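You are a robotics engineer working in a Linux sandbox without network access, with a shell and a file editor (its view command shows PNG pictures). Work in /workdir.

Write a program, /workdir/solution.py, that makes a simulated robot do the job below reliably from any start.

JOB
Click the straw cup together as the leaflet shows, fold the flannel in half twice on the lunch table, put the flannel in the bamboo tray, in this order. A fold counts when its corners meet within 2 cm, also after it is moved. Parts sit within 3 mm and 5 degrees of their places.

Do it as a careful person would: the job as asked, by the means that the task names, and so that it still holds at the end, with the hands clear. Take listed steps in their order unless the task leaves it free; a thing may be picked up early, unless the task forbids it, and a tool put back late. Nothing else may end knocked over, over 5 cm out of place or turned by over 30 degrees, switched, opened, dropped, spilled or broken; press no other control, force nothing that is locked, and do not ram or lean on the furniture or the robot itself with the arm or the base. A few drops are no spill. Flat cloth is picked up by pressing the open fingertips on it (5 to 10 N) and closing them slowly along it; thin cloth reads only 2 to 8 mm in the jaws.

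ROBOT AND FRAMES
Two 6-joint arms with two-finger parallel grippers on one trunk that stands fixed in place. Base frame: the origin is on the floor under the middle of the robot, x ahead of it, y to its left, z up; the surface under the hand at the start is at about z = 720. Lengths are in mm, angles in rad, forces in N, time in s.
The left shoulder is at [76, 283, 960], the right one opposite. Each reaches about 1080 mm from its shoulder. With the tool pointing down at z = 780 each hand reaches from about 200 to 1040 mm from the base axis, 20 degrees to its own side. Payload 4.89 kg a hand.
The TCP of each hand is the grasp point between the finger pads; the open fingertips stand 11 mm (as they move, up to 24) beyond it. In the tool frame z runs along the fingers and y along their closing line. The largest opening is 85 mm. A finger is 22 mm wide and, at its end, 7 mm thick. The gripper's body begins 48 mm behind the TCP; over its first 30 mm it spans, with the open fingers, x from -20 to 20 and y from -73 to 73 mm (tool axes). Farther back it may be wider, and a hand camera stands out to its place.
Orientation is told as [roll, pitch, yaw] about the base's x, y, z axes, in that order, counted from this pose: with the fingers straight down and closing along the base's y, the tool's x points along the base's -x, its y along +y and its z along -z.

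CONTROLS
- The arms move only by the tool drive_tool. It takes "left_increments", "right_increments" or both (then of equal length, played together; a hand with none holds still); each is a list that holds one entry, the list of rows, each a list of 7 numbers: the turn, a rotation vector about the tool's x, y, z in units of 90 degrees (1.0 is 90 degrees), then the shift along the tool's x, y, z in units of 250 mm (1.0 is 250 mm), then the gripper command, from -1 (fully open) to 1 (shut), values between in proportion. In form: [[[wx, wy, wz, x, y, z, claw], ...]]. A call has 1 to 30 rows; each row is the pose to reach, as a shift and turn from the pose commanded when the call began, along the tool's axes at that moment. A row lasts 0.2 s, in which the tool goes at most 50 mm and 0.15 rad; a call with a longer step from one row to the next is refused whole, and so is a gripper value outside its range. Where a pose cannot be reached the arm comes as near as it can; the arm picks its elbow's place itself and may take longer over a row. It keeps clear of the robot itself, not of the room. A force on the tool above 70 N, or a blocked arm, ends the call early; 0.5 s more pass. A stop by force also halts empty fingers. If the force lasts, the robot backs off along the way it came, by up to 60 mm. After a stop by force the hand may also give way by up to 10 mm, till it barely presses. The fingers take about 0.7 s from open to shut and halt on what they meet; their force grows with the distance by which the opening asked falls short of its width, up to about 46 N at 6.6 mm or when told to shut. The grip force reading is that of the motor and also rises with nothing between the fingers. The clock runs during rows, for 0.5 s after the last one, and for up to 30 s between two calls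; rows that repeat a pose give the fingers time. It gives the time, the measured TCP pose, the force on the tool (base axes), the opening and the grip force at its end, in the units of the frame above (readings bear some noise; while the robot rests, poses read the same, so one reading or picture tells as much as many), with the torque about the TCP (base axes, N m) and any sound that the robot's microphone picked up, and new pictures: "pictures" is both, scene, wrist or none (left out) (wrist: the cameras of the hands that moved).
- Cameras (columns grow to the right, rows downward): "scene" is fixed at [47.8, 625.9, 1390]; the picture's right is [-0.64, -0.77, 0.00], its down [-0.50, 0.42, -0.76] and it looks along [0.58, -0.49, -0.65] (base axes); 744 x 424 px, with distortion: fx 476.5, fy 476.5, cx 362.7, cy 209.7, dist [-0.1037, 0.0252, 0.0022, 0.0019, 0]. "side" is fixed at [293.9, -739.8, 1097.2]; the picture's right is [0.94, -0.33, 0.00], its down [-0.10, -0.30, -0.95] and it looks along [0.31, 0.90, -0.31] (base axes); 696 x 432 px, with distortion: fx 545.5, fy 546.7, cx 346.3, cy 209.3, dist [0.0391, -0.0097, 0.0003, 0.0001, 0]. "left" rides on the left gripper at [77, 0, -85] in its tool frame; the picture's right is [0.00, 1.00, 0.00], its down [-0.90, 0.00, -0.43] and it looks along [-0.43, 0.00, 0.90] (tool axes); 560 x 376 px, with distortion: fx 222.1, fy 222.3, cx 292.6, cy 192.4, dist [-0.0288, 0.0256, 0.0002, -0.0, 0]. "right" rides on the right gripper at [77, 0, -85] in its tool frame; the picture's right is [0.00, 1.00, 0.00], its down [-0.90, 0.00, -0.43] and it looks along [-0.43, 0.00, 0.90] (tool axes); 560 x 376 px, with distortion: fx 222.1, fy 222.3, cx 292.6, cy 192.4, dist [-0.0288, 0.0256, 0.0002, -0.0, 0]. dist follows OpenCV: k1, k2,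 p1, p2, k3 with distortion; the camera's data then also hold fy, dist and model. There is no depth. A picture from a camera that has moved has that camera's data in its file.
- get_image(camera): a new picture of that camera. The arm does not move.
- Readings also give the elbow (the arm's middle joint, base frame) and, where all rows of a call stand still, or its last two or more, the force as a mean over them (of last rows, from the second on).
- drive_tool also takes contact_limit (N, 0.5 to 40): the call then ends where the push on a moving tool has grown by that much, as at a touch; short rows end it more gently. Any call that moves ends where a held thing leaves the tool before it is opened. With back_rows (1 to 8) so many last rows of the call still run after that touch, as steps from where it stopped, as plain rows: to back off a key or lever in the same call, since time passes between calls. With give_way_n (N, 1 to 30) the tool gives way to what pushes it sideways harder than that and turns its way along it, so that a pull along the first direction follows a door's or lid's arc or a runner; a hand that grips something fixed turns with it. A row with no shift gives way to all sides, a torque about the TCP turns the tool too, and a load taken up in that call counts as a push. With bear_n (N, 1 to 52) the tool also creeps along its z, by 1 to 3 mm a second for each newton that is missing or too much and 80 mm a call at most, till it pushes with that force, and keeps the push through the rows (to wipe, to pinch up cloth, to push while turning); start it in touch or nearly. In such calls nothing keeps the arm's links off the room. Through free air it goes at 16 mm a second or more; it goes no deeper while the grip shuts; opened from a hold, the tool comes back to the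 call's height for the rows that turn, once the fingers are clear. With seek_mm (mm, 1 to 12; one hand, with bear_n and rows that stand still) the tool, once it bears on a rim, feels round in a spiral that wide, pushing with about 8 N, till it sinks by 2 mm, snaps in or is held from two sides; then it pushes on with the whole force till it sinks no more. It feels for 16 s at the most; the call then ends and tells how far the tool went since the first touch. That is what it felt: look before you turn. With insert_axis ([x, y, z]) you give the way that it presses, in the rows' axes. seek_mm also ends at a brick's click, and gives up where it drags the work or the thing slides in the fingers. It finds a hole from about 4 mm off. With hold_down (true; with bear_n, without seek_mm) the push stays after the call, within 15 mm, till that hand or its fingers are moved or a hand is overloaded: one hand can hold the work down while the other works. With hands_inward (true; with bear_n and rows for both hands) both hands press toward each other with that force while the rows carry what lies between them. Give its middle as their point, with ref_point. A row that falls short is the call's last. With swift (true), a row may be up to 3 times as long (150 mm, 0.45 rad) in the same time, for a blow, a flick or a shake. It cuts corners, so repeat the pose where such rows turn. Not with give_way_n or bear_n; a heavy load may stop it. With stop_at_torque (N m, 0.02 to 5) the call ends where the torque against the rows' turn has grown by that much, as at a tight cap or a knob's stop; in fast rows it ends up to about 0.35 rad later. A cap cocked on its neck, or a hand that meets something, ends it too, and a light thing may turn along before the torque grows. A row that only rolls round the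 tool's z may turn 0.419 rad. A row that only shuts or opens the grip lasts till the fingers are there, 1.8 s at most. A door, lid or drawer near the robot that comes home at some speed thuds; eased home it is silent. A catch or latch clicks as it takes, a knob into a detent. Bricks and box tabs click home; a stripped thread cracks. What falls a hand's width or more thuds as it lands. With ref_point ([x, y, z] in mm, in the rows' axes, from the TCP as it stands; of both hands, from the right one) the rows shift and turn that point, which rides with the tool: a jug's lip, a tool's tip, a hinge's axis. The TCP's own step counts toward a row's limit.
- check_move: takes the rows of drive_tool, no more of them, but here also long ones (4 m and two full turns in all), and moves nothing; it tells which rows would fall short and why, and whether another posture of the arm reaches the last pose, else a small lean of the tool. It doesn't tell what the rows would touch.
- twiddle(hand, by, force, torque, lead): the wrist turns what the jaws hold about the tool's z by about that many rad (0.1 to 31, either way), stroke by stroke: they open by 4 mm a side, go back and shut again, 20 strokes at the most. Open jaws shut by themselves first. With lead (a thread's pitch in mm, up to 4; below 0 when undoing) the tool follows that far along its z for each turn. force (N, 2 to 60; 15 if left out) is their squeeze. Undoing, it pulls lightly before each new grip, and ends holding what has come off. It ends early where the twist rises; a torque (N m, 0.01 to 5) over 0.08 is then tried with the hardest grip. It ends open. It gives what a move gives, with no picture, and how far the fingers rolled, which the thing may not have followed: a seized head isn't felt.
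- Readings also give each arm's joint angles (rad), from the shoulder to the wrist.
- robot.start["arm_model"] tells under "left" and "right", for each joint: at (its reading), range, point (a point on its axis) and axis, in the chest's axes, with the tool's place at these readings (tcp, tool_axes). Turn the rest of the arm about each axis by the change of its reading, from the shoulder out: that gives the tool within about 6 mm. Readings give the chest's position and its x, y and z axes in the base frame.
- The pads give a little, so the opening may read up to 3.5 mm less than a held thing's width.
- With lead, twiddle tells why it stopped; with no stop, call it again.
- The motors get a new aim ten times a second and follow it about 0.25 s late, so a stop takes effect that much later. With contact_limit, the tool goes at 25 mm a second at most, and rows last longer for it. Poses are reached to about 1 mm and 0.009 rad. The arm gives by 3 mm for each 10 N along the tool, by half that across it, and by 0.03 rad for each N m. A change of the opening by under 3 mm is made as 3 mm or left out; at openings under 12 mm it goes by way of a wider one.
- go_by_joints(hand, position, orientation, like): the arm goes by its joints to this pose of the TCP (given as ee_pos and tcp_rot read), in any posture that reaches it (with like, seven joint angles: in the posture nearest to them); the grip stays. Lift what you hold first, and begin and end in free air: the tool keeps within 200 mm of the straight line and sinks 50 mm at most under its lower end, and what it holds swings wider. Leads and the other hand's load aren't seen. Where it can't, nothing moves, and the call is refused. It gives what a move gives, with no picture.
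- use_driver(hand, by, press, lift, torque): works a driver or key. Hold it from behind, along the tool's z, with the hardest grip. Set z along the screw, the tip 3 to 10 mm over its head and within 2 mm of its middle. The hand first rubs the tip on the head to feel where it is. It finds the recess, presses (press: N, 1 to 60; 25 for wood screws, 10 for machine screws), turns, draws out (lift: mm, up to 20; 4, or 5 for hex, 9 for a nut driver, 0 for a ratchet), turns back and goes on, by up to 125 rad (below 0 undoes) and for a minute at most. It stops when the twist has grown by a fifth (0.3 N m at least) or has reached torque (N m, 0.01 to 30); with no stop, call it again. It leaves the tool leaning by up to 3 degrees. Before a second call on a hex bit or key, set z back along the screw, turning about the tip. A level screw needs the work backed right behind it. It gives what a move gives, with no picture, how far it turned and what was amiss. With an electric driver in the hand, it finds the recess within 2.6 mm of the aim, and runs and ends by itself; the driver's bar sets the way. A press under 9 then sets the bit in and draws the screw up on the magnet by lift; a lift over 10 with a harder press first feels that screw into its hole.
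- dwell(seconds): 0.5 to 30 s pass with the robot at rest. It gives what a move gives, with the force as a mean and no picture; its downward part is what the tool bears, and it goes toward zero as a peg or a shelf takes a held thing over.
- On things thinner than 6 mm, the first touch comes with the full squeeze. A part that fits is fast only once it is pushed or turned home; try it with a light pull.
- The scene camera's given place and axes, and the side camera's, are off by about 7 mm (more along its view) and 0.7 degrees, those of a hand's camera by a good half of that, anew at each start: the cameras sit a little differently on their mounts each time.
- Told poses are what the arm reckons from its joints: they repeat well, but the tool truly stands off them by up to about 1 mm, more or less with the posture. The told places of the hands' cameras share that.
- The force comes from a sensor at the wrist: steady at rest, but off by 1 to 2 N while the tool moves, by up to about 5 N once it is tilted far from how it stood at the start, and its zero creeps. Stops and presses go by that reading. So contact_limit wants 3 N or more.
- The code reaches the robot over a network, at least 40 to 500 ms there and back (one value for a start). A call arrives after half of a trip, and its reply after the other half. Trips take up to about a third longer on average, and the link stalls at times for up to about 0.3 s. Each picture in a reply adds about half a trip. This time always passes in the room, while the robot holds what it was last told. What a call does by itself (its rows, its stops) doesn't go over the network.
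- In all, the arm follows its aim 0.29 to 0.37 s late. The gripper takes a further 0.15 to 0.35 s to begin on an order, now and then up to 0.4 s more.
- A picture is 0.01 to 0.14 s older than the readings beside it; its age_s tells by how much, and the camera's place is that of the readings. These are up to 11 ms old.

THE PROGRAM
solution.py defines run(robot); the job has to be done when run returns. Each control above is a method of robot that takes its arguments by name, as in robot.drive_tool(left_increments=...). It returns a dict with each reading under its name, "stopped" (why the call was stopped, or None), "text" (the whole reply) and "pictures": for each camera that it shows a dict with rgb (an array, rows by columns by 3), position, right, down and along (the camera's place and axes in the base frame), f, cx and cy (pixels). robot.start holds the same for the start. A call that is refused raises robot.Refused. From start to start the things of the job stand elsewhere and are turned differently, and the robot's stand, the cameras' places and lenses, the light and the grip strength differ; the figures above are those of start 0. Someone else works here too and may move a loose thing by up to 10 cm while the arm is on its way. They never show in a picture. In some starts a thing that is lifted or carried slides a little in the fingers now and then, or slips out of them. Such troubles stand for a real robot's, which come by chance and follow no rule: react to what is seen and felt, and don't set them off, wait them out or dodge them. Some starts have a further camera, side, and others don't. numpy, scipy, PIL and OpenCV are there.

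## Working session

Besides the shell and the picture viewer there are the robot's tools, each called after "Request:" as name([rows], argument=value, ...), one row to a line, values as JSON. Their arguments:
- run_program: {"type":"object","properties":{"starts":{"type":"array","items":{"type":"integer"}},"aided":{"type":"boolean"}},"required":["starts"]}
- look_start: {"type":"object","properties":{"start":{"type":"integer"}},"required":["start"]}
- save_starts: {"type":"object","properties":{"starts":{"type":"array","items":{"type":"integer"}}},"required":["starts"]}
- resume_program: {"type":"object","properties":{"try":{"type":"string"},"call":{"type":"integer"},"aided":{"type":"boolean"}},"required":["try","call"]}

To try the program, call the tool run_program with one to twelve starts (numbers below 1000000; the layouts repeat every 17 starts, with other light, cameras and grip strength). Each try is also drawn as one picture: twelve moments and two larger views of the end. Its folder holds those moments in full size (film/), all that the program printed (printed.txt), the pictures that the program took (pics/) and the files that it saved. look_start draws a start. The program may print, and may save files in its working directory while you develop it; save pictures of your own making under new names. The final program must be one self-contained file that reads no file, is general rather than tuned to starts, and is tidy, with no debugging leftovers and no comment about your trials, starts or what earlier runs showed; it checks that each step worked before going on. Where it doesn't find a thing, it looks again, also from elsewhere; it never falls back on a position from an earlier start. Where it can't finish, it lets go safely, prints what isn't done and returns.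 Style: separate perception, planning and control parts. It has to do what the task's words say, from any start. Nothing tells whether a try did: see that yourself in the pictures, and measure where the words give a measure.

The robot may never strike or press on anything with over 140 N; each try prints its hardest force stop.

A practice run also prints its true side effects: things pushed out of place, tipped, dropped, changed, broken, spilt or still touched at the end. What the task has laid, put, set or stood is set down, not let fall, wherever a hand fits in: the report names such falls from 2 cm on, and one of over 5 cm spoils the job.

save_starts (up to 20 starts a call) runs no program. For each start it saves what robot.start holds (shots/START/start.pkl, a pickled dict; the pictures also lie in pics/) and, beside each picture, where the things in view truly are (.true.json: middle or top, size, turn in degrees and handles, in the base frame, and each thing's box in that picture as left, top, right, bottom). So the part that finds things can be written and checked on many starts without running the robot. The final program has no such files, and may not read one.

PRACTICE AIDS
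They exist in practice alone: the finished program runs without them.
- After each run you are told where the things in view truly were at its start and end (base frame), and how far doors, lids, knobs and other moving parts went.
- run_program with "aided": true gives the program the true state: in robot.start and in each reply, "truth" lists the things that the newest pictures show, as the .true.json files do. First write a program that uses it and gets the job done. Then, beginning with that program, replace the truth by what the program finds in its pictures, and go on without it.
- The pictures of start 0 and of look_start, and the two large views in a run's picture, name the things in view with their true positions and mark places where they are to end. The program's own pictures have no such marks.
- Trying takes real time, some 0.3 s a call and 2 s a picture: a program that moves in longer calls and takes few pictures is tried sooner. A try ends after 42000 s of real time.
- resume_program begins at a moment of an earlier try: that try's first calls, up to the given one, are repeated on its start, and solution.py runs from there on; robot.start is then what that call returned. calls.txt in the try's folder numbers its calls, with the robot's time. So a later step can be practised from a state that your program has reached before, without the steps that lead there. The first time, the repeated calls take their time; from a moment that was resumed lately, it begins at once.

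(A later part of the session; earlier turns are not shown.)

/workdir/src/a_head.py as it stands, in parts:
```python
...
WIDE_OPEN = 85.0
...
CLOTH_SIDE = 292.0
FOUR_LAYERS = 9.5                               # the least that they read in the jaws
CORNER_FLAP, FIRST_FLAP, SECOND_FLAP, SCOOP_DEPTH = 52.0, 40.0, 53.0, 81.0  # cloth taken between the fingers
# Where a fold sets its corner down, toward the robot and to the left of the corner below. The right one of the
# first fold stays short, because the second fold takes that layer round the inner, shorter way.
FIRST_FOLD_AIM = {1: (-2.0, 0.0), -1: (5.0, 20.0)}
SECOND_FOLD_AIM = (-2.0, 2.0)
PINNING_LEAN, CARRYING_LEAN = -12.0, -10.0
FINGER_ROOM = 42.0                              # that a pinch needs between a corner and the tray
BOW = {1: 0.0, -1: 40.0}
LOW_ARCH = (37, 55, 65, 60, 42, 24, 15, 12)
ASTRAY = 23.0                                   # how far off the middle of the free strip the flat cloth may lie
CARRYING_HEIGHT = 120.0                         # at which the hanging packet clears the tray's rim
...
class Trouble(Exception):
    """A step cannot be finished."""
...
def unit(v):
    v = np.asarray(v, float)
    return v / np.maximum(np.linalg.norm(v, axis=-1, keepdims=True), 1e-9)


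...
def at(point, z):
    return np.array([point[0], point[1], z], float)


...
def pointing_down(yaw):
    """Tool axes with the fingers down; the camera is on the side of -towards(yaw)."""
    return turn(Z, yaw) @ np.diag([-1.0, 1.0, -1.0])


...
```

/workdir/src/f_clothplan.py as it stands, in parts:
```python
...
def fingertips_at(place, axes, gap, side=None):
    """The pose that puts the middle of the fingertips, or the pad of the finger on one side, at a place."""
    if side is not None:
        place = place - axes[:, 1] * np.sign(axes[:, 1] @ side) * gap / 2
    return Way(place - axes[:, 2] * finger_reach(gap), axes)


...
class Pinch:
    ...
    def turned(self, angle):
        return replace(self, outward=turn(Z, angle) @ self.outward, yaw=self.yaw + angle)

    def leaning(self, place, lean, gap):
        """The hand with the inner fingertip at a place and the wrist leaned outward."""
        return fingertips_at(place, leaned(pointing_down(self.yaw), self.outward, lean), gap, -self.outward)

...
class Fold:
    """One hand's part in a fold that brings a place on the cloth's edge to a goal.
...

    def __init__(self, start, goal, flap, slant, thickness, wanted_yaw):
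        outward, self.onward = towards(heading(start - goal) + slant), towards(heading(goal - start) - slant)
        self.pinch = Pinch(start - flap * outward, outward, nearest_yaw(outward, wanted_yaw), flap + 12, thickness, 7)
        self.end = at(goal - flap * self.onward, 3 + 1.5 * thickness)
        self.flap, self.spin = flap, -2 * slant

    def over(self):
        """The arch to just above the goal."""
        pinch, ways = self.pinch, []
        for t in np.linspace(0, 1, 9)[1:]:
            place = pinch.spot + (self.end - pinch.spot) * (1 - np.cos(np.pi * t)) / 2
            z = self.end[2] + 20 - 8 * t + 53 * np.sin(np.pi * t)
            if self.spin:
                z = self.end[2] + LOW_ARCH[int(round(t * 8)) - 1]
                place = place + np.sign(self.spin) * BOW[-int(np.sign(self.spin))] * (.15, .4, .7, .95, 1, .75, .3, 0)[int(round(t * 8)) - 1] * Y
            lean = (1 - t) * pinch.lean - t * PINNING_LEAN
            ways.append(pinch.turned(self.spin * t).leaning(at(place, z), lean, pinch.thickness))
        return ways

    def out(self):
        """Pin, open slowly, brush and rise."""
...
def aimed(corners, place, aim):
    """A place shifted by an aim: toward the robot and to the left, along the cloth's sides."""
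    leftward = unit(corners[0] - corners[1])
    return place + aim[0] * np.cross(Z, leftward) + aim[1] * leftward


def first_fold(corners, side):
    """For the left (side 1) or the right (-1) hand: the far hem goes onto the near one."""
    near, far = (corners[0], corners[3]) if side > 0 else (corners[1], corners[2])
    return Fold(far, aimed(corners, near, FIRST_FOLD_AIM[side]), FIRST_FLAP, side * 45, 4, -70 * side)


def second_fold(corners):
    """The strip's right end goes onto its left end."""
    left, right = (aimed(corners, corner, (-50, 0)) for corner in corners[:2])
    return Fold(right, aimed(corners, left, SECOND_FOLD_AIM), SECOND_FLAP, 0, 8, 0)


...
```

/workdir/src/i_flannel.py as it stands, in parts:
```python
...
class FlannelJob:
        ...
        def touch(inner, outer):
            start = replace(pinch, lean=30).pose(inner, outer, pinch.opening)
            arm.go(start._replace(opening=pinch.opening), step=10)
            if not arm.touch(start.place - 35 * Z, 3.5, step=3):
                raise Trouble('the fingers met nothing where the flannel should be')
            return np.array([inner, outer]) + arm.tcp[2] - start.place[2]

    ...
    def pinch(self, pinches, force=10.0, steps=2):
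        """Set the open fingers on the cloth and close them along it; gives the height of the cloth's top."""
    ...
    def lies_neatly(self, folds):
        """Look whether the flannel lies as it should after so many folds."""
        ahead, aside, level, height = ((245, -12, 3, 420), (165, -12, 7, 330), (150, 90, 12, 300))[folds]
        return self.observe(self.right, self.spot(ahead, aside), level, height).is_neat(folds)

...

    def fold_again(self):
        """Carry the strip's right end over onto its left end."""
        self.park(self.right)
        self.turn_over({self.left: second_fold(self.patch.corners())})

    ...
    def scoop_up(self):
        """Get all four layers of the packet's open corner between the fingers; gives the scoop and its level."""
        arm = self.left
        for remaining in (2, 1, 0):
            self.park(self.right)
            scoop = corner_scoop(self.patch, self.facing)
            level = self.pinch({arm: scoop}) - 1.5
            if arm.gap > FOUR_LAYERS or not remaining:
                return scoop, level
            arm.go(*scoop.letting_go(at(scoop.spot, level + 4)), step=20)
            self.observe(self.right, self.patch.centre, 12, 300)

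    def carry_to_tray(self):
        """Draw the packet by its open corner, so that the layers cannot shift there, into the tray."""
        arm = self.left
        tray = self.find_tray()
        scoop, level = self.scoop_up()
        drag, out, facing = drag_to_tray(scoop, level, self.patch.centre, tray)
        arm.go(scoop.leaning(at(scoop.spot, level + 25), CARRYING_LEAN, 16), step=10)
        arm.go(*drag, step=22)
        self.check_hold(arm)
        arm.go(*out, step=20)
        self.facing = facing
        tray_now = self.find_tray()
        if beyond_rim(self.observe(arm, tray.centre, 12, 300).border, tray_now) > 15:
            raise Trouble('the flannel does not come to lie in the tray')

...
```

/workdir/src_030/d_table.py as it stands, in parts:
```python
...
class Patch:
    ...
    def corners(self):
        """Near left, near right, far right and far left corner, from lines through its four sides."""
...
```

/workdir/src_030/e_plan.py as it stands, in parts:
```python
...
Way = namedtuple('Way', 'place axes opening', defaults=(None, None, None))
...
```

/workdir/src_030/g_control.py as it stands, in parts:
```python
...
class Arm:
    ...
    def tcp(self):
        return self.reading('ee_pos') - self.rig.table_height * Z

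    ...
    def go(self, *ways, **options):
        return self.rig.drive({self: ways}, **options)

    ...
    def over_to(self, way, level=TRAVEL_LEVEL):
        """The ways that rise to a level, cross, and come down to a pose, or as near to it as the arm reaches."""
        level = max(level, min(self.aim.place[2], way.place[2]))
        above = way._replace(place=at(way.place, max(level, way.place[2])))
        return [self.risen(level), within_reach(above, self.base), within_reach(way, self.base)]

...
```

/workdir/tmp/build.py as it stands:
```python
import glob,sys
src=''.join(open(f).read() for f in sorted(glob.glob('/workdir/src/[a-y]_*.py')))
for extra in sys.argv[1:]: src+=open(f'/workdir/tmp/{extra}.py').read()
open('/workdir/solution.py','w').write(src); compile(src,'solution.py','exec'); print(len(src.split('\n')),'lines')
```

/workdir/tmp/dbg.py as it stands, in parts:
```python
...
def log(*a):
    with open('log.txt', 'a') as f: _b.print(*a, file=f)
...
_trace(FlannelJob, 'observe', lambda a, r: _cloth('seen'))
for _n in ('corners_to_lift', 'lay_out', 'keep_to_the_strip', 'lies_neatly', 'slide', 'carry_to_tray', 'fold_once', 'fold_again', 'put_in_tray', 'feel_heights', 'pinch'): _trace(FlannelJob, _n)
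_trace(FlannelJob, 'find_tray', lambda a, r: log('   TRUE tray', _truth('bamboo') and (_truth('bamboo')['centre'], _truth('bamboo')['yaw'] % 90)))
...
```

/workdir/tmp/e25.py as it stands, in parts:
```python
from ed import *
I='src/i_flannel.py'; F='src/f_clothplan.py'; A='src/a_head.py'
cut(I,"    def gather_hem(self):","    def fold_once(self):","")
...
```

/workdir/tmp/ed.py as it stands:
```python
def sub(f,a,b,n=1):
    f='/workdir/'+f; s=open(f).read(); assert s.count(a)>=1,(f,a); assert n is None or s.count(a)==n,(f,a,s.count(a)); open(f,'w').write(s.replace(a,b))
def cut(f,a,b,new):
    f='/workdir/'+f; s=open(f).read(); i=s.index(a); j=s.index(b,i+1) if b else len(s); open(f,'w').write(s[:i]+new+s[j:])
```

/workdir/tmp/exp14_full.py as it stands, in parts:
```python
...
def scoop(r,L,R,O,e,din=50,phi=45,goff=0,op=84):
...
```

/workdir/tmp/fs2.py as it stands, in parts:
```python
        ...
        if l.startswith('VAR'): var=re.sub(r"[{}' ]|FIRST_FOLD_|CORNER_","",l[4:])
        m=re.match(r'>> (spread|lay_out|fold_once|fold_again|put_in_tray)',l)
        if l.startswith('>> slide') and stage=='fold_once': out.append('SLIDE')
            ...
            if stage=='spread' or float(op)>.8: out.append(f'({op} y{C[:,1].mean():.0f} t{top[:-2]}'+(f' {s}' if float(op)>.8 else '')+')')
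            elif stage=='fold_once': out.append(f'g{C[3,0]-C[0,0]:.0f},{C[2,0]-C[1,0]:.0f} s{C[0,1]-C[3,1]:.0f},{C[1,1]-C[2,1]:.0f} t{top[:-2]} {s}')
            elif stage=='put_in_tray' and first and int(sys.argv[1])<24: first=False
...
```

```bash
cd /workdir; cp -r src src_032; cd tmp; cat > e26.py <<'E'
from ed import *
cut('src/a_head.py','FOUR_LAYERS = 9.5','CORNER_FLAP,','''ONE_LAYER = 5.5                                 # its thickness
FOUR_LAYERS = 9.8                               # the least that they read in the jaws
''')
cut('src/a_head.py','# Where a fold sets its corner down','PINNING_LEAN,','''# Where a fold sets its corner down, toward the robot and to the left of the corner below.
FIRST_FOLD_AIM = {1: (2.0, 3.0), -1: (6.0, 5.0)}
SECOND_FOLD_AIM = (0.0, 11.0)
# A fold's arch in eight steps: the heights above its end, and how far each hand of the first one bows inward.
FIRST_ARCH = (37, 55, 65, 60, 42, 24, 15, 12)
SECOND_ARCH = (39, 55, 66, 69, 64, 51, 33, 12)
BOW = {1: (2, 4, 7, 9, 10, 7, 3, 0), -1: (7, 18, 31, 43, 45, 34, 13, 0)}
INNER_SURPLUS = 30.0                            # what the inner layer saves on its way round the second fold
''')
sub('src/a_head.py','''BOW = {1: 0.0, -1: 40.0}
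LOW_ARCH = (37, 55, 65, 60, 42, 24, 15, 12)
''','')
sub('src/f_clothplan.py','def __init__(self, start, goal, flap, slant, thickness, wanted_yaw):','def __init__(self, start, goal, flap, slant, thickness, wanted_yaw, arch):')
sub('src/f_clothplan.py','self.flap, self.spin = flap, -2 * slant','self.flap, self.spin, self.arch = flap, -2 * slant, arch')
cut('src/f_clothplan.py','        for t in np.linspace(0, 1, 9)[1:]:','        return ways','''        for t, offset in zip(np.linspace(0, 1, 9)[1:], self.arch):
            place = at(pinch.spot + (self.end - pinch.spot) * (1 - np.cos(np.pi * t)) / 2, self.end[2]) + offset
            lean = (1 - t) * pinch.lean - t * PINNING_LEAN
            ways.append(pinch.turned(self.spin * t).leaning(place, lean, pinch.thickness))
''')
sub('src/f_clothplan.py','''    return Fold(far, aimed(corners, near, FIRST_FOLD_AIM[side]), FIRST_FLAP, side * 45, 4, -70 * side)
''','''    arch = np.outer(FIRST_ARCH, Z) - side * np.outer(BOW[side], Y)
    return Fold(far, aimed(corners, near, FIRST_FOLD_AIM[side]), FIRST_FLAP, side * 45, 4, -70 * side, arch)


def tuck(corners):
    """Where the shut fingers start and end that push the strip's upper layer back from its right end."""
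    return [aimed(corners, corners[1], (-25, inward - 7)) for inward in (-7, INNER_SURPLUS)]
''')
sub('src/f_clothplan.py','SECOND_FLAP, 0, 8, 0)','SECOND_FLAP, 0, 8, 0, np.outer(SECOND_ARCH, Z))')
sub('src/i_flannel.py','''    def fold_again(self):
        """Carry the strip's right end over onto its left end."""
''','''    def tuck_in(self):
        """Give the layer that will lie inside the second fold some slack, or its corner would stand out."""
        arm = self.right
        start, end = (fingertips_at(place, pointing_down(0), 0).place for place in tuck(self.patch.corners()))
        arm.go(*arm.over_to(Way(start + 35 * Z, pointing_down(0), 0), 130))
        arm.go(Way(start + 12 * Z), step=12)
        arm.touch(start - 8 * Z, 3.5, step=3)
        skimming = (min(arm.tcp[2] - start[2], 1) + ONE_LAYER + 1.5) * Z
        arm.go(Way(start + skimming), Way(end + skimming), step=5)
        arm.go(Way(end + skimming + 10 * unit(start - end)), Way(start + 70 * Z), step=15)
        arm.go(Way(opening=WIDE_OPEN))
        if not self.lies_neatly(1):
            raise Trouble('the strip does not lie neatly')

    def fold_again(self):
        """Carry the strip's right end over onto its left end."""
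        self.tuck_in()
''')
sub('src/i_flannel.py','''            level = self.pinch({arm: scoop}) - 1.5
''','''            level = self.pinch({arm: scoop}) - 1.5
            arm.go(scoop.leaning(at(scoop.spot, level + 25), CARRYING_LEAN, 16), step=10, hold=1)
''')
sub('src/i_flannel.py','''        arm.go(scoop.leaning(at(scoop.spot, level + 25), CARRYING_LEAN, 16), step=10)
        arm.go(*drag''','''        arm.go(*drag''')
E
python3 e26.py; cd ..
cat > tmp/var.py <<'E'

_CAP = 380
_ORDER = [0, 1, 2, 3, 5, 6, 11, 12, 13, 14, 15, 16]
def _variant(k):
    i = _ORDER.index(k) if k in _ORDER else 0
    a, t = ((2, 28), (8, 28), (2, 34), (8, 34))[i % 4]
    V = dict(FIRST_FOLD_AIM={1: (2, 3), -1: (6, a)}, INNER_SURPLUS=t)
    globals().update(V); log('VAR', k, (a, t))
E
sed -i "s/'fold_once', 'fold_again', 'put_in_tray', 'feel_heights'/'fold_once', 'tuck_in', 'fold_again', 'put_in_tray', 'feel_heights'/" tmp/dbg.py
python3 - <<'E'
s=open('/workdir/tmp/fs2.py').read()
s=s.replace("(spread|lay_out|fold_once|fold_again|put_in_tray)',l)","(spread|lay_out|fold_once|tuck_in|fold_again|put_in_tray)',l)\n        if l.startswith('>> pinch') and stage=='tuck_in': m=[0,'fold_again']\n        elif l.startswith('>> fold_again') and '>> tuck_in' in L: m=None")
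s=s.replace("elif stage=='fold_once': out.append(f'g","elif stage in('fold_once','tuck_in'): out.append(f'z{C[0,2]:.0f},{C[1,2]:.0f} g")
open('/workdir/tmp/fs2.py','w').write(s)
E
cat tmp/packs.py; cat tmp/mock.py | head -60; python3 tmp/build.py dbg && python3 tmp/mock.py 3 | tail -5
```

```text
import sys,glob,json,re,cv2,numpy as np
sys.path.insert(0,'/workdir/tmp'); from mont import mont
ims=[]
def top(f,c,half,z,px=1.3):
    j=json.load(open(f[:-4]+'.json')); im=cv2.imread(f)
    R=np.column_stack([j['right'],j['down'],j['along']]); p=np.array(j['position'])
    r=np.arange(half[0],-half[0],-1/px); q=np.arange(half[1],-half[1],-1/px)
    P=np.stack(np.broadcast_arrays(c[0]+r[:,None],c[1]+q[None,:],720.+z),-1)
    L=(P-p)@R; K=np.array([[j['f'],0,j['cx']],[0,j.get('fy',j['f']),j['cy']],[0,0,1]])
    uv=cv2.projectPoints(L.reshape(-1,3),np.zeros(3),np.zeros(3),K,np.array(j['dist'],float))[0].reshape(L.shape[0],L.shape[1],2).astype(np.float32)
    return cv2.remap(im,uv,None,cv2.INTER_CUBIC)
for d in sorted(glob.glob(f'/workdir/runs/{sys.argv[1]}_start*')):
    if len(sys.argv)>2 and d.split('start')[1] not in sys.argv[2:]: continue
    pics=sorted(glob.glob(d+'/pics/*_*.png')); L=open(d+'/log.txt').read()
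    seq=[f for f in pics if re.search(r'_(left|right)',f) and '/000_' not in f]
    marks=[m for m in re.finditer(r'^   [\d.]+ [lr] n.* wrist .*$',L,re.M)]
    seq=seq[-len(marks):]; got=[]
    for f,m in zip(seq,marks):
        nxt=L[m.end():m.end()+1500].split('\n')
        if m.start()<L.find('>> fold_once') or not nxt[1].startswith('<< find_flannel') or 'whole True' not in nxt[1]: continue
        a=float(re.search(r'area ([\d.]+)',nxt[1])[1]); c=eval(re.search(r' c (\[.*?\])',nxt[1])[1])
        if a<.7: got.append((f,c,a))
    if not got: continue
    parts=[top(f,c,(100,170 if a>.4 else 105),8 if a>.4 else 15) for f,c,a in got[:3]]
    im=np.clip((np.hstack(parts).astype(float)-60)*1.4,0,255).astype(np.uint8)
    cv2.putText(im,d[-3:],(5,20),0,.7,(255,0,0),2); ims.append(im)
W=max(i.shape[1] for i in ims); ims=[np.pad(i,((0,0),(0,W-i.shape[1]),(0,0))) for i in ims]
mont(ims,'/workdir/tmp/m.png',2)
import sys,pickle,json,os,types
sys.path.insert(0,'/workdir'); os.chdir('/tmp'); 
if os.path.exists('log.txt'): os.remove('log.txt')
import solution as S, numpy as np
from solution import *
s=int(sys.argv[1]); T=json.load(open(f'/workdir/shots/{s}/pics/000_scene.true.json')); T=T if isinstance(T,list) else T.get('things',T)
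for c in('right','left'):
    U=json.load(open(f'/workdir/shots/{s}/pics/000_{c}.true.json')); T+=U if isinstance(U,list) else U.get('things',U)
tr=lambda n:next(t for t in T if n in t['name'])
W={}
for k in (HOLDER,)+PARTS:
    t=tr(S._TN[k.name]); ax=turn(towards(t['yaw']+90 if t['tilt']>50 else 90),t['tilt'])@Z; W[k]=Body(k,np.array(t['centre'])-720*Z-ax*(36 if k is HOLDER else k.height/2),ax)
class Robot:
    class Refused(Exception): pass
    def __init__(r):
        r.start=pickle.load(open(f'/workdir/shots/{s}/start.pkl','rb')); r.d=dict(r.start); r.t=0; r.held=None; r.calls=0; r.pics=0
        r.P={h:(np.array(r.d[h+'_ee_pos']),pointing_down(0)) for h in('left','right')}
    def check_move(r,**k): return {'text':'every row is in reach'}
    def drive_tool(r,left_increments=None,right_increments=None,contact_limit=None,pictures=None,**k):
        stop=None; r.calls+=1; r.pics+=bool(pictures)
        for h,rows in(('left',left_increments),('right',right_increments)):
            if rows is None: continue
            rows=np.array(rows[0]); assert 1<=len(rows)<=30; p,R=r.P[h]; q0,R0=p,R
            for w in rows:
                q=p+R@w[3:6]*250; Q=R@Rotation.from_rotvec(w[:3]*np.pi/2).as_matrix()
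                assert np.linalg.norm(q-q0)<=50 and Rotation.from_matrix(R0.T@Q).magnitude()<=.15,(np.linalg.norm(q-q0),Rotation.from_matrix(R0.T@Q).magnitude()); q0,R0=q,Q
            g=(1-rows[-1,6])*42.5; fn=[f.function for f in __import__('inspect').stack()]
            if contact_limit and 'tap_for_hole' not in fn and 'reach_for' not in fn and contact_limit!=5: stop='touch'; q=q+Z*(24 if 'gauge_table' in fn else 9)*(contact_limit!=3)
            if h=='right' and 'fold' not in fn:
                if r.held is None and g<57:
                    for kk,b in W.items():
                        if distance(b.point(kk.grip_at+5),q)<(60 if kk is HOLDER else 22) and q[2]-720<b.point(kk.grip_at)[2]+32 and g<kk.grip_width and kk not in SC[0].in_cup and (kk is not HOLDER or 'move_holder' in fn): r.held=b.seen_from(q-720*Z,Q)
                if r.held:
                    W[r.held.kind]=r.held.carried(q-720*Z,Q)
                    if g>r.held.kind.grip_width+1: r.held=None
                    else: g=r.held.kind.grip_width
            elif g<1: g=12 if 'put_in_tray' in fn else 5
            r.P[h]=q,Q; r.d[h+'_ee_pos']=q.round(1).tolist(); r.d[h+'_tcp_rot']=Rotation.from_matrix(Q@pointing_down(0)).as_euler('xyz').tolist(); r.d[h+'_finger_gap']=round(g,1); n=len(rows)
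        r.t+=.2*n+.8; r.d.update(stopped=stop,text='',time_s=round(r.t,1),pictures={'left':0,'right':0},heard='snap' if 'press' in fn else ''); return dict(r.d)
S.View=lambda shot,cam,th,tcp,ax,gap: types.SimpleNamespace(tcp=tcp,tool_axes=ax)
S.search=lambda k,v,al,last=None: W[k]
S.fit=lambda G,v,reaches=None,calibrate=False:[W[g.body.kind] for g in G]
S.agreement=lambda *a:.8; S.fit_in_hand=lambda h,v:h
S.handle_heading=lambda h,v: tr('holder')['yaw'] if h.foot[1]>O[1]-300 else 90
O=np.array(tr('lunch')['top']); S.find_table_edge=lambda v:O[0]-405
def rect(c,y,sd): return Rectangle(np.array(c,float),y,np.array([c+a*sd[0]/2*towards(y)+b*sd[1]/2*towards(y+90) for a,b in((1,1),(-1,1),(-1,-1),(1,-1))]))
S.find_rectangle=lambda v,sd,n,sp: rect(at(tr('bamboo')['centre'],18),tr('bamboo')['yaw']%90,sd) if sd[0]==sd[1] else rect(at(tr('board')['centre'],8),(tr('board')['yaw']+90)%180,sd)
def poly(C):
    C=np.array(C,float); B=np.vstack([a+np.outer(np.arange(0,1,1/distance(a,b)),b-a) for a,b in zip(C,np.roll(C,-1,0))]); return Patch(np.c_[B,0*B[:,0]],True)
def ff(v,e,level=3):
    fn=[f.function for f in __import__('inspect').stack()]; o=O[:2]
    if 'put_in_tray' in fn:
        ff.n+=1
        if ff.n>0: return poly(rect(at(tr('bamboo')['centre'],0),tr('bamboo')['yaw'],(150,150)).corners[:,:2])
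    folds=next((f.frame.f_locals['folds'] for f in __import__('inspect').stack() if f.function=='lies_neatly'),None)
    if 'put_in_tray' in fn or folds==2: return poly(o+[[-305,105],[-305,-45],[-160,-45],[-160,105]])
    if folds==1: return poly(o+[[-305,105],[-305,-195],[-160,-195],[-160,105]])
    if 'corners_to_lift' in fn: return poly(o+[[-214,80],[-360,-50],[-280,-120],[-66,-136],[-80,-60]])
    if v.tool_axes is not None and ff.m==0: ff.m=1; return poly(o+[[-189,201],[-262,27],[-170,30],[21,126]])
    return poly(o+[[-301,84],[-265,-206],[13,-181],[-13,101]])
2112 lines
3 time 583 calls 219 pics 55 {'holder': [545.0, -478.0, 7.0], 'mouthpiece': [545.0, -478.0, 120.0], 'cover': [545.0, -478.0, 90.0]}
```

```bash
cd /workdir; python3 tmp/build.py dbg nocup var quick
```

```text
2164 lines
```

Request:
run_program(starts=[221,222,223,224,226,227,232,233,234,235,236,237], aided=true)

```text
start 221: the program ran to its end; ended at 348 s after 103 calls; force stops 0; side effects: none; picture: runs/033_start221/film.png
truly, at the start (base frame, mm): two-handled cup holder middle [649.0, -45.0, 756.0], turned -11.0 degrees; white cup liner middle [646.0, -169.0, 773.0], turned -93.0 degrees; purple name band middle [639.0, -264.0, 735.0], turned -93.0 degrees; blue straw middle [644.0, -342.0, 790.0], turned -93.0 degrees; yellow cup lid middle [556.0, -168.0, 742.0], turned -93.0 degrees; pink mouthpiece middle [548.0, -252.0, 743.0], turned -93.0 degrees; green straw cover middle [549.0, -322.0, 762.0], turned -93.0 degrees; flannel middle [595.0, 195.0, 738.0], its own corners [[499.0, 207.0, 723.0], [582.0, 133.0, 723.0], [771.0, 226.0, 723.0], [561.0, 301.0, 725.0]], 38% lying open; lunch table top [750.0, 100.0, 720.0], turned 180.0 degrees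; cloth tray top [519.0, 421.0, 725.0], turned -70.0 degrees; cup parts board middle [598.0, -245.0, 742.0], turned -93.0 degrees; bamboo tray middle [519.0, 421.0, 729.0], turned -70.0 degrees; straw cup leaflet middle [914.0, 163.0, 853.0], turned -75.0 degrees
truly, at the end (base frame, mm): two-handled cup holder middle [448.0, -426.0, 756.0], turned -90.0 degrees; white cup liner middle [646.0, -169.0, 773.0], turned -93.0 degrees; purple name band middle [639.0, -264.0, 735.0], turned -93.0 degrees; blue straw middle [644.0, -342.0, 790.0], turned -93.0 degrees; yellow cup lid middle [556.0, -168.0, 742.0], turned -93.0 degrees; pink mouthpiece middle [548.0, -252.0, 743.0], turned -93.0 degrees; green straw cover middle [549.0, -322.0, 762.0], turned -93.0 degrees; flannel middle [516.0, 417.0, 737.0], its own corners [[532.0, 507.0, 728.0], [542.0, 505.0, 735.0], [570.0, 499.0, 728.0], [530.0, 503.0, 733.0]], 28% lying open; lunch table top [750.0, 100.0, 720.0], turned 180.0 degrees; cloth tray top [519.0, 421.0, 725.0], turned -70.0 degrees; bamboo tray middle [519.0, 421.0, 729.0], turned -70.0 degrees; cup parts board middle [598.0, -245.0, 742.0], turned -93.0 degrees; straw cup leaflet middle [914.0, 163.0, 853.0], turned -75.0 degrees

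start 222: the program ran to its end; ended at 308 s after 102 calls; force stops 0; side effects: none; picture: runs/033_start222/film.png
truly, at the start (base frame, mm): two-handled cup holder middle [673.0, -20.0, 756.0], turned 111.0 degrees; white cup liner middle [690.0, -167.0, 773.0], turned -90.0 degrees; purple name band middle [687.0, -263.0, 735.0], turned -90.0 degrees; blue straw middle [695.0, -340.0, 790.0], turned -90.0 degrees; yellow cup lid middle [600.0, -170.0, 742.0], turned -90.0 degrees; pink mouthpiece middle [595.0, -255.0, 743.0], turned -90.0 degrees; green straw cover middle [600.0, -325.0, 762.0], turned -90.0 degrees; flannel middle [645.0, 195.0, 738.0], its own corners [[549.0, 207.0, 723.0], [632.0, 133.0, 723.0], [821.0, 226.0, 723.0], [611.0, 301.0, 725.0]], 38% lying open; lunch table top [800.0, 100.0, 720.0], turned 180.0 degrees; cloth tray top [665.0, 436.0, 725.0], turned -86.0 degrees; cup parts board middle [645.0, -245.0, 742.0], turned -90.0 degrees; bamboo tray middle [665.0, 436.0, 729.0], turned -86.0 degrees
truly, at the end (base frame, mm): two-handled cup holder middle [497.0, -421.0, 756.0], turned 90.0 degrees; white cup liner middle [690.0, -167.0, 773.0], turned -90.0 degrees; purple name band middle [687.0, -263.0, 735.0], turned -90.0 degrees; blue straw middle [695.0, -340.0, 790.0], turned -90.0 degrees; yellow cup lid middle [600.0, -170.0, 742.0], turned -90.0 degrees; pink mouthpiece middle [595.0, -255.0, 743.0], turned -90.0 degrees; green straw cover middle [600.0, -325.0, 762.0], turned -90.0 degrees; flannel middle [669.0, 426.0, 741.0], its own corners [[715.0, 509.0, 730.0], [697.0, 508.0, 744.0], [752.0, 484.0, 728.0], [694.0, 509.0, 737.0]], 26% lying open; lunch table top [800.0, 100.0, 720.0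], turned 180.0 degrees; cloth tray top [665.0, 436.0, 725.0], turned -86.0 degrees; bamboo tray middle [665.0, 436.0, 729.0], turned -86.0 degrees; cup parts board middle [645.0, -245.0, 742.0], turned -90.0 degrees

start 223: the program ran to its end; ended at 343 s after 111 calls; force stops 0; side effects: none; picture: runs/033_start223/film.png
truly, at the start (base frame, mm): two-handled cup holder middle [623.0, -55.0, 756.0], turned -2.0 degrees; white cup liner middle [590.0, -217.0, 773.0], turned -90.0 degrees; purple name band middle [587.0, -313.0, 735.0], turned -90.0 degrees; blue straw middle [595.0, -390.0, 790.0], turned -90.0 degrees; yellow cup lid middle [500.0, -220.0, 742.0], turned -90.0 degrees; pink mouthpiece middle [495.0, -305.0, 743.0], turned -90.0 degrees; green straw cover middle [500.0, -375.0, 762.0], turned -90.0 degrees; flannel middle [545.0, 143.0, 740.0], its own corners [[450.0, 157.0, 723.0], [532.0, 83.0, 723.0], [719.0, 176.0, 723.0], [507.0, 241.0, 757.0]], 35% lying open; lunch table top [700.0, 50.0, 720.0], turned 180.0 degrees; cloth tray top [563.0, 322.0, 725.0], turned -93.0 degrees; cup parts board middle [545.0, -295.0, 742.0], turned -90.0 degrees; straw cup leaflet middle [868.0, 147.0, 853.0], turned -104.0 degrees; bamboo tray middle [563.0, 322.0, 729.0], turned -93.0 degrees
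truly, at the end (base frame, mm): two-handled cup holder middle [397.0, -471.0, 756.0], turned -90.0 degrees; white cup liner middle [590.0, -217.0, 773.0], turned -90.0 degrees; purple name band middle [587.0, -313.0, 735.0], turned -90.0 degrees; blue straw middle [595.0, -390.0, 790.0], turned -90.0 degrees; yellow cup lid middle [500.0, -220.0, 742.0], turned -90.0 degrees; pink mouthpiece middle [495.0, -305.0, 743.0], turned -90.0 degrees; green straw cover middle [500.0, -375.0, 762.0], turned -90.0 degrees; flannel middle [559.0, 322.0, 738.0], its own corners [[602.0, 389.0, 728.0], [619.0, 397.0, 732.0], [643.0, 377.0, 728.0], [604.0, 395.0, 735.0]], 28% lying open; lunch table top [700.0, 50.0, 720.0], turned 180.0 degrees; cloth tray top [563.0, 322.0, 725.0], turned -93.0 degrees; bamboo tray middle [563.0, 322.0, 729.0], turned -93.0 degrees; cup parts board middle [545.0, -295.0, 742.0], turned -90.0 degrees; straw cup leaflet middle [868.0, 147.0, 853.0], turned -104.0 degrees

start 224: the program ran to its end; ended at 317 s after 103 calls; force stops 0; side effects: none; picture: runs/033_start224/film.png
truly, at the start (base frame, mm): two-handled cup holder middle [764.0, -62.0, 756.0], turned -139.0 degrees; white cup liner middle [761.0, -222.0, 773.0], turned -95.0 degrees; purple name band middle [750.0, -317.0, 735.0], turned -95.0 degrees; blue straw middle [752.0, -395.0, 790.0], turned -95.0 degrees; yellow cup lid middle [671.0, -217.0, 742.0], turned -95.0 degrees; pink mouthpiece middle [659.0, -302.0, 743.0], turned -95.0 degrees; green straw cover middle [658.0, -372.0, 762.0], turned -95.0 degrees; flannel middle [695.0, 145.0, 738.0], its own corners [[599.0, 157.0, 723.0], [682.0, 83.0, 723.0], [871.0, 177.0, 723.0],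 [661.0, 252.0, 725.0]], 38% lying open; lunch table top [850.0, 50.0, 720.0], turned -180.0 degrees; cloth tray top [611.0, 354.0, 725.0], turned -65.0 degrees; bamboo tray middle [611.0, 354.0, 729.0], turned -65.0 degrees; cup parts board middle [710.0, -296.0, 742.0], turned -95.0 degrees
truly, at the end (base frame, mm): two-handled cup holder middle [546.0, -477.0, 756.0], turned -90.0 degrees; white cup liner middle [761.0, -222.0, 773.0], turned -95.0 degrees; purple name band middle [750.0, -317.0, 735.0], turned -95.0 degrees; blue straw middle [752.0, -395.0, 790.0], turned -95.0 degrees; yellow cup lid middle [671.0, -217.0, 742.0], turned -95.0 degrees; pink mouthpiece middle [659.0, -302.0, 743.0], turned -95.0 degrees; green straw cover middle [658.0, -372.0, 762.0], turned -95.0 degrees; flannel middle [604.0, 341.0, 740.0], its own corners [[610.0, 431.0, 728.0], [626.0, 433.0, 728.0], [612.0, 433.0, 733.0], [606.0, 422.0, 733.0]], 26% lying open; lunch table top [850.0, 50.0, 720.0], turned -180.0 degrees; cloth tray top [611.0, 354.0, 725.0], turned -65.0 degrees; bamboo tray middle [611.0, 354.0, 729.0], turned -65.0 degrees; cup parts board middle [710.0, -296.0, 742.0], turned -95.0 degrees

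start 226: the program ran to its end; ended at 300 s after 97 calls; force stops 0; side effects: none; picture: runs/033_start226/film.png
truly, at the start (base frame, mm): two-handled cup holder middle [703.0, -32.0, 756.0], turned 85.0 degrees; white cup liner middle [746.0, -168.0, 773.0], turned -94.0 degrees; purple name band middle [736.0, -263.0, 735.0], turned -94.0 degrees; blue straw middle [739.0, -341.0, 790.0], turned -94.0 degrees; yellow cup lid middle [656.0, -165.0, 742.0], turned -94.0 degrees; pink mouthpiece middle [645.0, -249.0, 743.0], turned -94.0 degrees; green straw cover middle [645.0, -319.0, 762.0], turned -94.0 degrees; flannel middle [696.0, 194.0, 739.0], its own corners [[600.0, 207.0, 723.0], [682.0, 133.0, 723.0], [871.0, 224.0, 723.0], [663.0, 288.0, 757.0]], 36% lying open; lunch table top [850.0, 100.0, 720.0], turned 180.0 degrees; cloth tray top [705.0, 381.0, 725.0], turned -86.0 degrees; cup parts board middle [696.0, -243.0, 742.0], turned -94.0 degrees; bamboo tray middle [705.0, 381.0, 729.0], turned -86.0 degrees
truly, at the end (base frame, mm): two-handled cup holder middle [547.0, -422.0, 756.0], turned 90.0 degrees; white cup liner middle [746.0, -168.0, 773.0], turned -94.0 degrees; purple name band middle [736.0, -263.0, 735.0], turned -94.0 degrees; blue straw middle [739.0, -341.0, 790.0], turned -94.0 degrees; yellow cup lid middle [656.0, -165.0, 742.0], turned -94.0 degrees; pink mouthpiece middle [645.0, -249.0, 743.0], turned -94.0 degrees; green straw cover middle [645.0, -319.0, 762.0], turned -94.0 degrees; flannel middle [687.0, 384.0, 737.0], its own corners [[741.0, 439.0, 728.0], [760.0, 454.0, 733.0], [775.0, 439.0, 728.0], [743.0, 450.0, 733.0]], 28% lying open; lunch table top [850.0, 100.0, 720.0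], turned 180.0 degrees; cloth tray top [705.0, 381.0, 725.0], turned -86.0 degrees; bamboo tray middle [705.0, 381.0, 729.0], turned -86.0 degrees; cup parts board middle [696.0, -243.0, 742.0], turned -94.0 degrees; straw cup leaflet middle [1005.0, 68.0, 853.0], turned -102.0 degrees

start 227: the program ran to its end; ended at 381 s after 117 calls; force stops 0; side effects: none; picture: runs/033_start227/film.png
truly, at the start (base frame, mm): two-handled cup holder middle [713.0, -18.0, 756.0], turned 83.0 degrees; white cup liner middle [745.0, -168.0, 773.0], turned -84.0 degrees; purple name band middle [751.0, -263.0, 735.0], turned -84.0 degrees; blue straw middle [767.0, -339.0, 790.0], turned -84.0 degrees; yellow cup lid middle [656.0, -179.0, 742.0], turned -84.0 degrees; pink mouthpiece middle [577.0, -191.0, 728.0], turned -60.0 degrees; green straw cover middle [671.0, -334.0, 762.0], turned -84.0 degrees; flannel middle [695.0, 195.0, 738.0], its own corners [[599.0, 207.0, 723.0], [682.0, 133.0, 723.0], [871.0, 226.0, 723.0], [665.0, 300.0, 724.0]], 37% lying open; lunch table top [850.0, 100.0, 720.0], turned 180.0 degrees; cloth tray top [651.0, 406.0, 725.0], turned -83.0 degrees; bamboo tray middle [651.0, 406.0, 729.0], turned -83.0 degrees; cup parts board middle [708.0, -250.0, 742.0], turned -84.0 degrees
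truly, at the end (base frame, mm): two-handled cup holder middle [547.0, -438.0, 756.0], turned 90.0 degrees; white cup liner middle [745.0, -168.0, 773.0], turned -84.0 degrees; purple name band middle [751.0, -263.0, 735.0], turned -84.0 degrees; blue straw middle [767.0, -339.0, 790.0], turned -84.0 degrees; yellow cup lid middle [656.0, -179.0, 742.0], turned -84.0 degrees; pink mouthpiece middle [577.0, -191.0, 728.0], turned -60.0 degrees; green straw cover middle [671.0, -334.0, 762.0], turned -84.0 degrees; flannel middle [609.0, 130.0, 733.0], its own corners [[528.0, 176.0, 723.0], [534.0, 178.0, 736.0], [541.0, 198.0, 727.0], [528.0, 177.0, 729.0]], 28% lying open; lunch table top [850.0, 100.0, 720.0], turned 180.0 degrees; cloth tray top [651.0, 406.0, 725.0], turned -83.0 degrees; bamboo tray middle [651.0, 406.0, 729.0], turned -83.0 degrees; cup parts board middle [708.0, -250.0, 742.0], turned -84.0 degrees

start 232: the program ran to its end; ended at 371 s after 115 calls; force stops 0; side effects: none; picture: runs/033_start232/film.png
truly, at the start (base frame, mm): two-handled cup holder middle [714.0, -121.0, 756.0], turned 93.0 degrees; white cup liner middle [740.0, -267.0, 773.0], turned -90.0 degrees; purple name band middle [737.0, -363.0, 735.0], turned -90.0 degrees; blue straw middle [745.0, -440.0, 790.0], turned -90.0 degrees; yellow cup lid middle [650.0, -270.0, 742.0], turned -90.0 degrees; pink mouthpiece middle [645.0, -355.0, 743.0], turned -90.0 degrees; green straw cover middle [650.0, -425.0, 762.0], turned -90.0 degrees; flannel middle [695.0, 95.0, 738.0], its own corners [[599.0, 107.0, 723.0], [682.0, 33.0, 723.0], [871.0, 126.0, 723.0], [661.0, 201.0, 725.0]], 38% lying open; lunch table top [850.0, 0.0, 720.0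], turned 180.0 degrees; cloth tray top [718.0, 350.0, 725.0], turned -112.0 degrees; cup parts board middle [695.0, -345.0, 742.0], turned -90.0 degrees; bamboo tray middle [718.0, 350.0, 729.0], turned -112.0 degrees
truly, at the end (base frame, mm): two-handled cup holder middle [547.0, -517.0, 756.0], turned 90.0 degrees; white cup liner middle [740.0, -267.0, 773.0], turned -90.0 degrees; purple name band middle [737.0, -363.0, 735.0], turned -90.0 degrees; blue straw middle [745.0, -440.0, 790.0], turned -90.0 degrees; yellow cup lid middle [650.0, -270.0, 742.0], turned -90.0 degrees; pink mouthpiece middle [645.0, -355.0, 743.0], turned -90.0 degrees; green straw cover middle [650.0, -425.0, 762.0], turned -90.0 degrees; flannel middle [708.0, 361.0, 736.0], its own corners [[775.0, 405.0, 728.0], [799.0, 401.0, 742.0], [808.0, 394.0, 728.0], [782.0, 404.0, 733.0]], 29% lying open; lunch table top [850.0, 0.0, 720.0], turned 180.0 degrees; cloth tray top [718.0, 350.0, 725.0], turned -112.0 degrees; bamboo tray middle [718.0, 350.0, 729.0], turned -112.0 degrees; cup parts board middle [695.0, -345.0, 742.0], turned -90.0 degrees; straw cup leaflet middle [1015.0, -1.0, 853.0], turned -80.0 degrees

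start 233: the program ran to its end; ended at 315 s after 103 calls; force stops 0; side effects: none; picture: runs/033_start233/film.png
truly, at the start (base frame, mm): two-handled cup holder middle [682.0, 9.0, 756.0], turned -168.0 degrees; white cup liner middle [690.0, -117.0, 773.0], turned -90.0 degrees; purple name band middle [687.0, -213.0, 735.0], turned -90.0 degrees; blue straw middle [695.0, -290.0, 790.0], turned -90.0 degrees; yellow cup lid middle [600.0, -120.0, 742.0], turned -90.0 degrees; pink mouthpiece middle [595.0, -205.0, 743.0], turned -90.0 degrees; green straw cover middle [600.0, -275.0, 762.0], turned -90.0 degrees; flannel middle [645.0, 245.0, 740.0], its own corners [[550.0, 258.0, 723.0], [632.0, 183.0, 723.0], [820.0, 278.0, 723.0], [613.0, 352.0, 741.0]], 37% lying open; lunch table top [800.0, 150.0, 720.0], turned 180.0 degrees; cloth tray top [576.0, 444.0, 725.0], turned -111.0 degrees; cup parts board middle [645.0, -195.0, 742.0], turned -90.0 degrees; bamboo tray middle [576.0, 444.0, 729.0], turned -111.0 degrees; straw cup leaflet middle [982.0, 232.0, 853.0], turned -81.0 degrees
truly, at the end (base frame, mm): two-handled cup holder middle [497.0, -373.0, 756.0], turned -90.0 degrees; white cup liner middle [690.0, -117.0, 773.0], turned -90.0 degrees; purple name band middle [687.0, -213.0, 735.0], turned -90.0 degrees; blue straw middle [695.0, -290.0, 790.0], turned -90.0 degrees; yellow cup lid middle [600.0, -120.0, 742.0], turned -90.0 degrees; pink mouthpiece middle [595.0, -205.0, 743.0], turned -90.0 degrees; green straw cover middle [600.0, -275.0, 762.0], turned -90.0 degrees; flannel middle [573.0, 439.0, 738.0], its own corners [[523.0, 519.0, 728.0], [530.0, 518.0, 752.0], [534.0, 529.0, 737.0],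 [523.0, 517.0, 734.0]], 27% lying open; lunch table top [800.0, 150.0, 720.0], turned 180.0 degrees; cloth tray top [576.0, 444.0, 725.0], turned -111.0 degrees; bamboo tray middle [576.0, 444.0, 729.0], turned -111.0 degrees; cup parts board middle [645.0, -195.0, 742.0], turned -90.0 degrees; straw cup leaflet middle [982.0, 232.0, 853.0], turned -81.0 degrees

start 234: the program ran to its end; ended at 312 s after 102 calls; force stops 0; side effects: none; picture: runs/033_start234/film.png
truly, at the start (base frame, mm): two-handled cup holder middle [603.0, -72.0, 756.0], turned 84.0 degrees; white cup liner middle [640.0, -217.0, 773.0], turned -90.0 degrees; purple name band middle [637.0, -313.0, 735.0], turned -90.0 degrees; blue straw middle [645.0, -390.0, 790.0], turned -90.0 degrees; yellow cup lid middle [550.0, -220.0, 742.0], turned -90.0 degrees; pink mouthpiece middle [545.0, -305.0, 743.0], turned -90.0 degrees; green straw cover middle [550.0, -375.0, 762.0], turned -90.0 degrees; flannel middle [595.0, 145.0, 738.0], its own corners [[499.0, 157.0, 723.0], [582.0, 83.0, 723.0], [771.0, 176.0, 723.0], [561.0, 251.0, 725.0]], 38% lying open; lunch table top [750.0, 50.0, 720.0], turned 180.0 degrees; cloth tray top [535.0, 386.0, 725.0], turned -96.0 degrees; bamboo tray middle [535.0, 386.0, 729.0], turned -96.0 degrees; cup parts board middle [595.0, -295.0, 742.0], turned -90.0 degrees; straw cup leaflet middle [922.0, -15.0, 853.0], turned -89.0 degrees
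truly, at the end (base frame, mm): two-handled cup holder middle [448.0, -472.0, 756.0], turned 90.0 degrees; white cup liner middle [640.0, -217.0, 773.0], turned -90.0 degrees; purple name band middle [637.0, -313.0, 735.0], turned -90.0 degrees; blue straw middle [645.0, -390.0, 790.0], turned -90.0 degrees; yellow cup lid middle [550.0, -220.0, 742.0], turned -90.0 degrees; pink mouthpiece middle [545.0, -305.0, 743.0], turned -90.0 degrees; green straw cover middle [550.0, -375.0, 762.0], turned -90.0 degrees; flannel middle [530.0, 374.0, 738.0], its own corners [[483.0, 449.0, 728.0], [480.0, 454.0, 739.0], [498.0, 467.0, 728.0], [477.0, 450.0, 734.0]], 27% lying open; lunch table top [750.0, 50.0, 720.0], turned 180.0 degrees; cloth tray top [535.0, 386.0, 725.0], turned -96.0 degrees; bamboo tray middle [535.0, 386.0, 729.0], turned -96.0 degrees; cup parts board middle [595.0, -295.0, 742.0], turned -90.0 degrees

start 235: the program ran to its end; ended at 338 s after 103 calls; force stops 0; side effects: none; picture: runs/033_start235/film.png
truly, at the start (base frame, mm): two-handled cup holder middle [623.0, -137.0, 756.0], turned 17.0 degrees; white cup liner middle [640.0, -267.0, 773.0], turned -90.0 degrees; purple name band middle [637.0, -363.0, 735.0], turned -90.0 degrees; blue straw middle [645.0, -440.0, 790.0], turned -90.0 degrees; yellow cup lid middle [550.0, -270.0, 742.0], turned -90.0 degrees; pink mouthpiece middle [699.0, -269.0, 728.0], turned -23.0 degrees; green straw cover middle [550.0, -425.0, 762.0], turned -90.0 degrees; flannel middle [596.0, 94.0, 739.0], its own corners [[500.0, 107.0, 723.0], [582.0, 33.0, 723.0], [770.0, 128.0, 723.0], [566.0, 199.0, 724.0]], 36% lying open; lunch table top [750.0, 0.0, 720.0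], turned 180.0 degrees; cloth tray top [584.0, 306.0, 725.0], turned -105.0 degrees; straw cup leaflet middle [914.0, 86.0, 853.0], turned -83.0 degrees; cup parts board middle [595.0, -345.0, 742.0], turned -90.0 degrees; bamboo tray middle [584.0, 306.0, 729.0], turned -105.0 degrees
truly, at the end (base frame, mm): two-handled cup holder middle [448.0, -516.0, 756.0], turned 90.0 degrees; white cup liner middle [640.0, -267.0, 773.0], turned -90.0 degrees; purple name band middle [637.0, -363.0, 735.0], turned -90.0 degrees; blue straw middle [645.0, -440.0, 790.0], turned -90.0 degrees; yellow cup lid middle [550.0, -270.0, 742.0], turned -90.0 degrees; pink mouthpiece middle [699.0, -269.0, 728.0], turned -23.0 degrees; green straw cover middle [550.0, -425.0, 762.0], turned -90.0 degrees; flannel middle [568.0, 298.0, 740.0], its own corners [[548.0, 369.0, 728.0], [531.0, 394.0, 740.0], [543.0, 388.0, 728.0], [537.0, 375.0, 730.0]], 27% lying open; lunch table top [750.0, 0.0, 720.0], turned 180.0 degrees; cloth tray top [584.0, 306.0, 725.0], turned -105.0 degrees; bamboo tray middle [584.0, 306.0, 729.0], turned -105.0 degrees; cup parts board middle [595.0, -345.0, 742.0], turned -90.0 degrees; straw cup leaflet middle [914.0, 86.0, 853.0], turned -83.0 degrees

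start 236: the program ran to its end; ended at 315 s after 98 calls; force stops 0; side effects: none; picture: runs/033_start236/film.png
truly, at the start (base frame, mm): two-handled cup holder middle [709.0, -54.0, 756.0], turned 176.0 degrees; white cup liner middle [690.0, -167.0, 773.0], turned -90.0 degrees; purple name band middle [687.0, -263.0, 735.0], turned -90.0 degrees; blue straw middle [695.0, -340.0, 790.0], turned -90.0 degrees; yellow cup lid middle [600.0, -170.0, 742.0], turned -90.0 degrees; pink mouthpiece middle [595.0, -255.0, 743.0], turned -90.0 degrees; green straw cover middle [600.0, -325.0, 762.0], turned -90.0 degrees; flannel middle [645.0, 195.0, 739.0], its own corners [[550.0, 207.0, 723.0], [632.0, 133.0, 723.0], [819.0, 223.0, 723.0], [607.0, 297.0, 740.0]], 36% lying open; lunch table top [800.0, 100.0, 720.0], turned 180.0 degrees; cloth tray top [599.0, 415.0, 725.0], turned -111.0 degrees; bamboo tray middle [599.0, 415.0, 729.0], turned -111.0 degrees; cup parts board middle [645.0, -245.0, 742.0], turned -90.0 degrees; straw cup leaflet middle [974.0, 219.0, 853.0], turned -77.0 degrees
truly, at the end (base frame, mm): two-handled cup holder middle [496.0, -422.0, 756.0], turned 90.0 degrees; white cup liner middle [690.0, -167.0, 773.0], turned -90.0 degrees; purple name band middle [687.0, -263.0, 735.0], turned -90.0 degrees; blue straw middle [695.0, -340.0, 790.0], turned -90.0 degrees; yellow cup lid middle [600.0, -170.0, 742.0], turned -90.0 degrees; pink mouthpiece middle [595.0, -255.0, 743.0], turned -90.0 degrees; green straw cover middle [600.0, -325.0, 762.0], turned -90.0 degrees; flannel middle [589.0, 401.0, 740.0], its own corners [[573.0, 484.0, 728.0], [569.0, 496.0, 754.0], [569.0, 495.0, 732.0], [574.0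, 483.0, 733.0]], 26% lying open; lunch table top [800.0, 100.0, 720.0], turned 180.0 degrees; cloth tray top [599.0, 415.0, 725.0], turned -111.0 degrees; bamboo tray middle [599.0, 415.0, 729.0], turned -111.0 degrees; cup parts board middle [645.0, -245.0, 742.0], turned -90.0 degrees; straw cup leaflet middle [974.0, 219.0, 853.0], turned -77.0 degrees

start 237: the program ran to its end; ended at 376 s after 111 calls; force stops 0; side effects: none; picture: runs/033_start237/film.png
truly, at the start (base frame, mm): two-handled cup holder middle [776.0, -101.0, 756.0], turned -129.0 degrees; white cup liner middle [755.0, -272.0, 773.0], turned -96.0 degrees; purple name band middle [742.0, -367.0, 735.0], turned -96.0 degrees; blue straw middle [742.0, -445.0, 790.0], turned -96.0 degrees; yellow cup lid middle [665.0, -265.0, 742.0], turned -96.0 degrees; pink mouthpiece middle [651.0, -349.0, 743.0], turned -96.0 degrees; green straw cover middle [649.0, -419.0, 762.0], turned -96.0 degrees; flannel middle [695.0, 95.0, 738.0], its own corners [[599.0, 107.0, 723.0], [682.0, 33.0, 723.0], [871.0, 126.0, 723.0], [661.0, 201.0, 725.0]], 38% lying open; lunch table top [850.0, 0.0, 720.0], turned 180.0 degrees; cloth tray top [654.0, 338.0, 725.0], turned -57.0 degrees; cup parts board middle [702.0, -345.0, 742.0], turned -96.0 degrees; bamboo tray middle [654.0, 338.0, 729.0], turned -57.0 degrees; straw cup leaflet middle [1013.0, -73.0, 853.0], turned -95.0 degrees
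truly, at the end (base frame, mm): two-handled cup holder middle [547.0, -526.0, 756.0], turned -90.0 degrees; white cup liner middle [755.0, -272.0, 773.0], turned -96.0 degrees; purple name band middle [742.0, -367.0, 735.0], turned -96.0 degrees; blue straw middle [742.0, -445.0, 790.0], turned -96.0 degrees; yellow cup lid middle [665.0, -265.0, 742.0], turned -96.0 degrees; pink mouthpiece middle [651.0, -349.0, 743.0], turned -96.0 degrees; green straw cover middle [649.0, -419.0, 762.0], turned -96.0 degrees; flannel middle [655.0, 327.0, 738.0], its own corners [[656.0, 410.0, 728.0], [656.0, 417.0, 738.0], [688.0, 418.0, 731.0], [664.0, 420.0, 728.0]], 28% lying open; lunch table top [850.0, 0.0, 720.0], turned 180.0 degrees; cloth tray top [654.0, 338.0, 725.0], turned -57.0 degrees; bamboo tray middle [654.0, 338.0, 729.0], turned -57.0 degrees; cup parts board middle [702.0, -345.0, 742.0], turned -96.0 degrees
```

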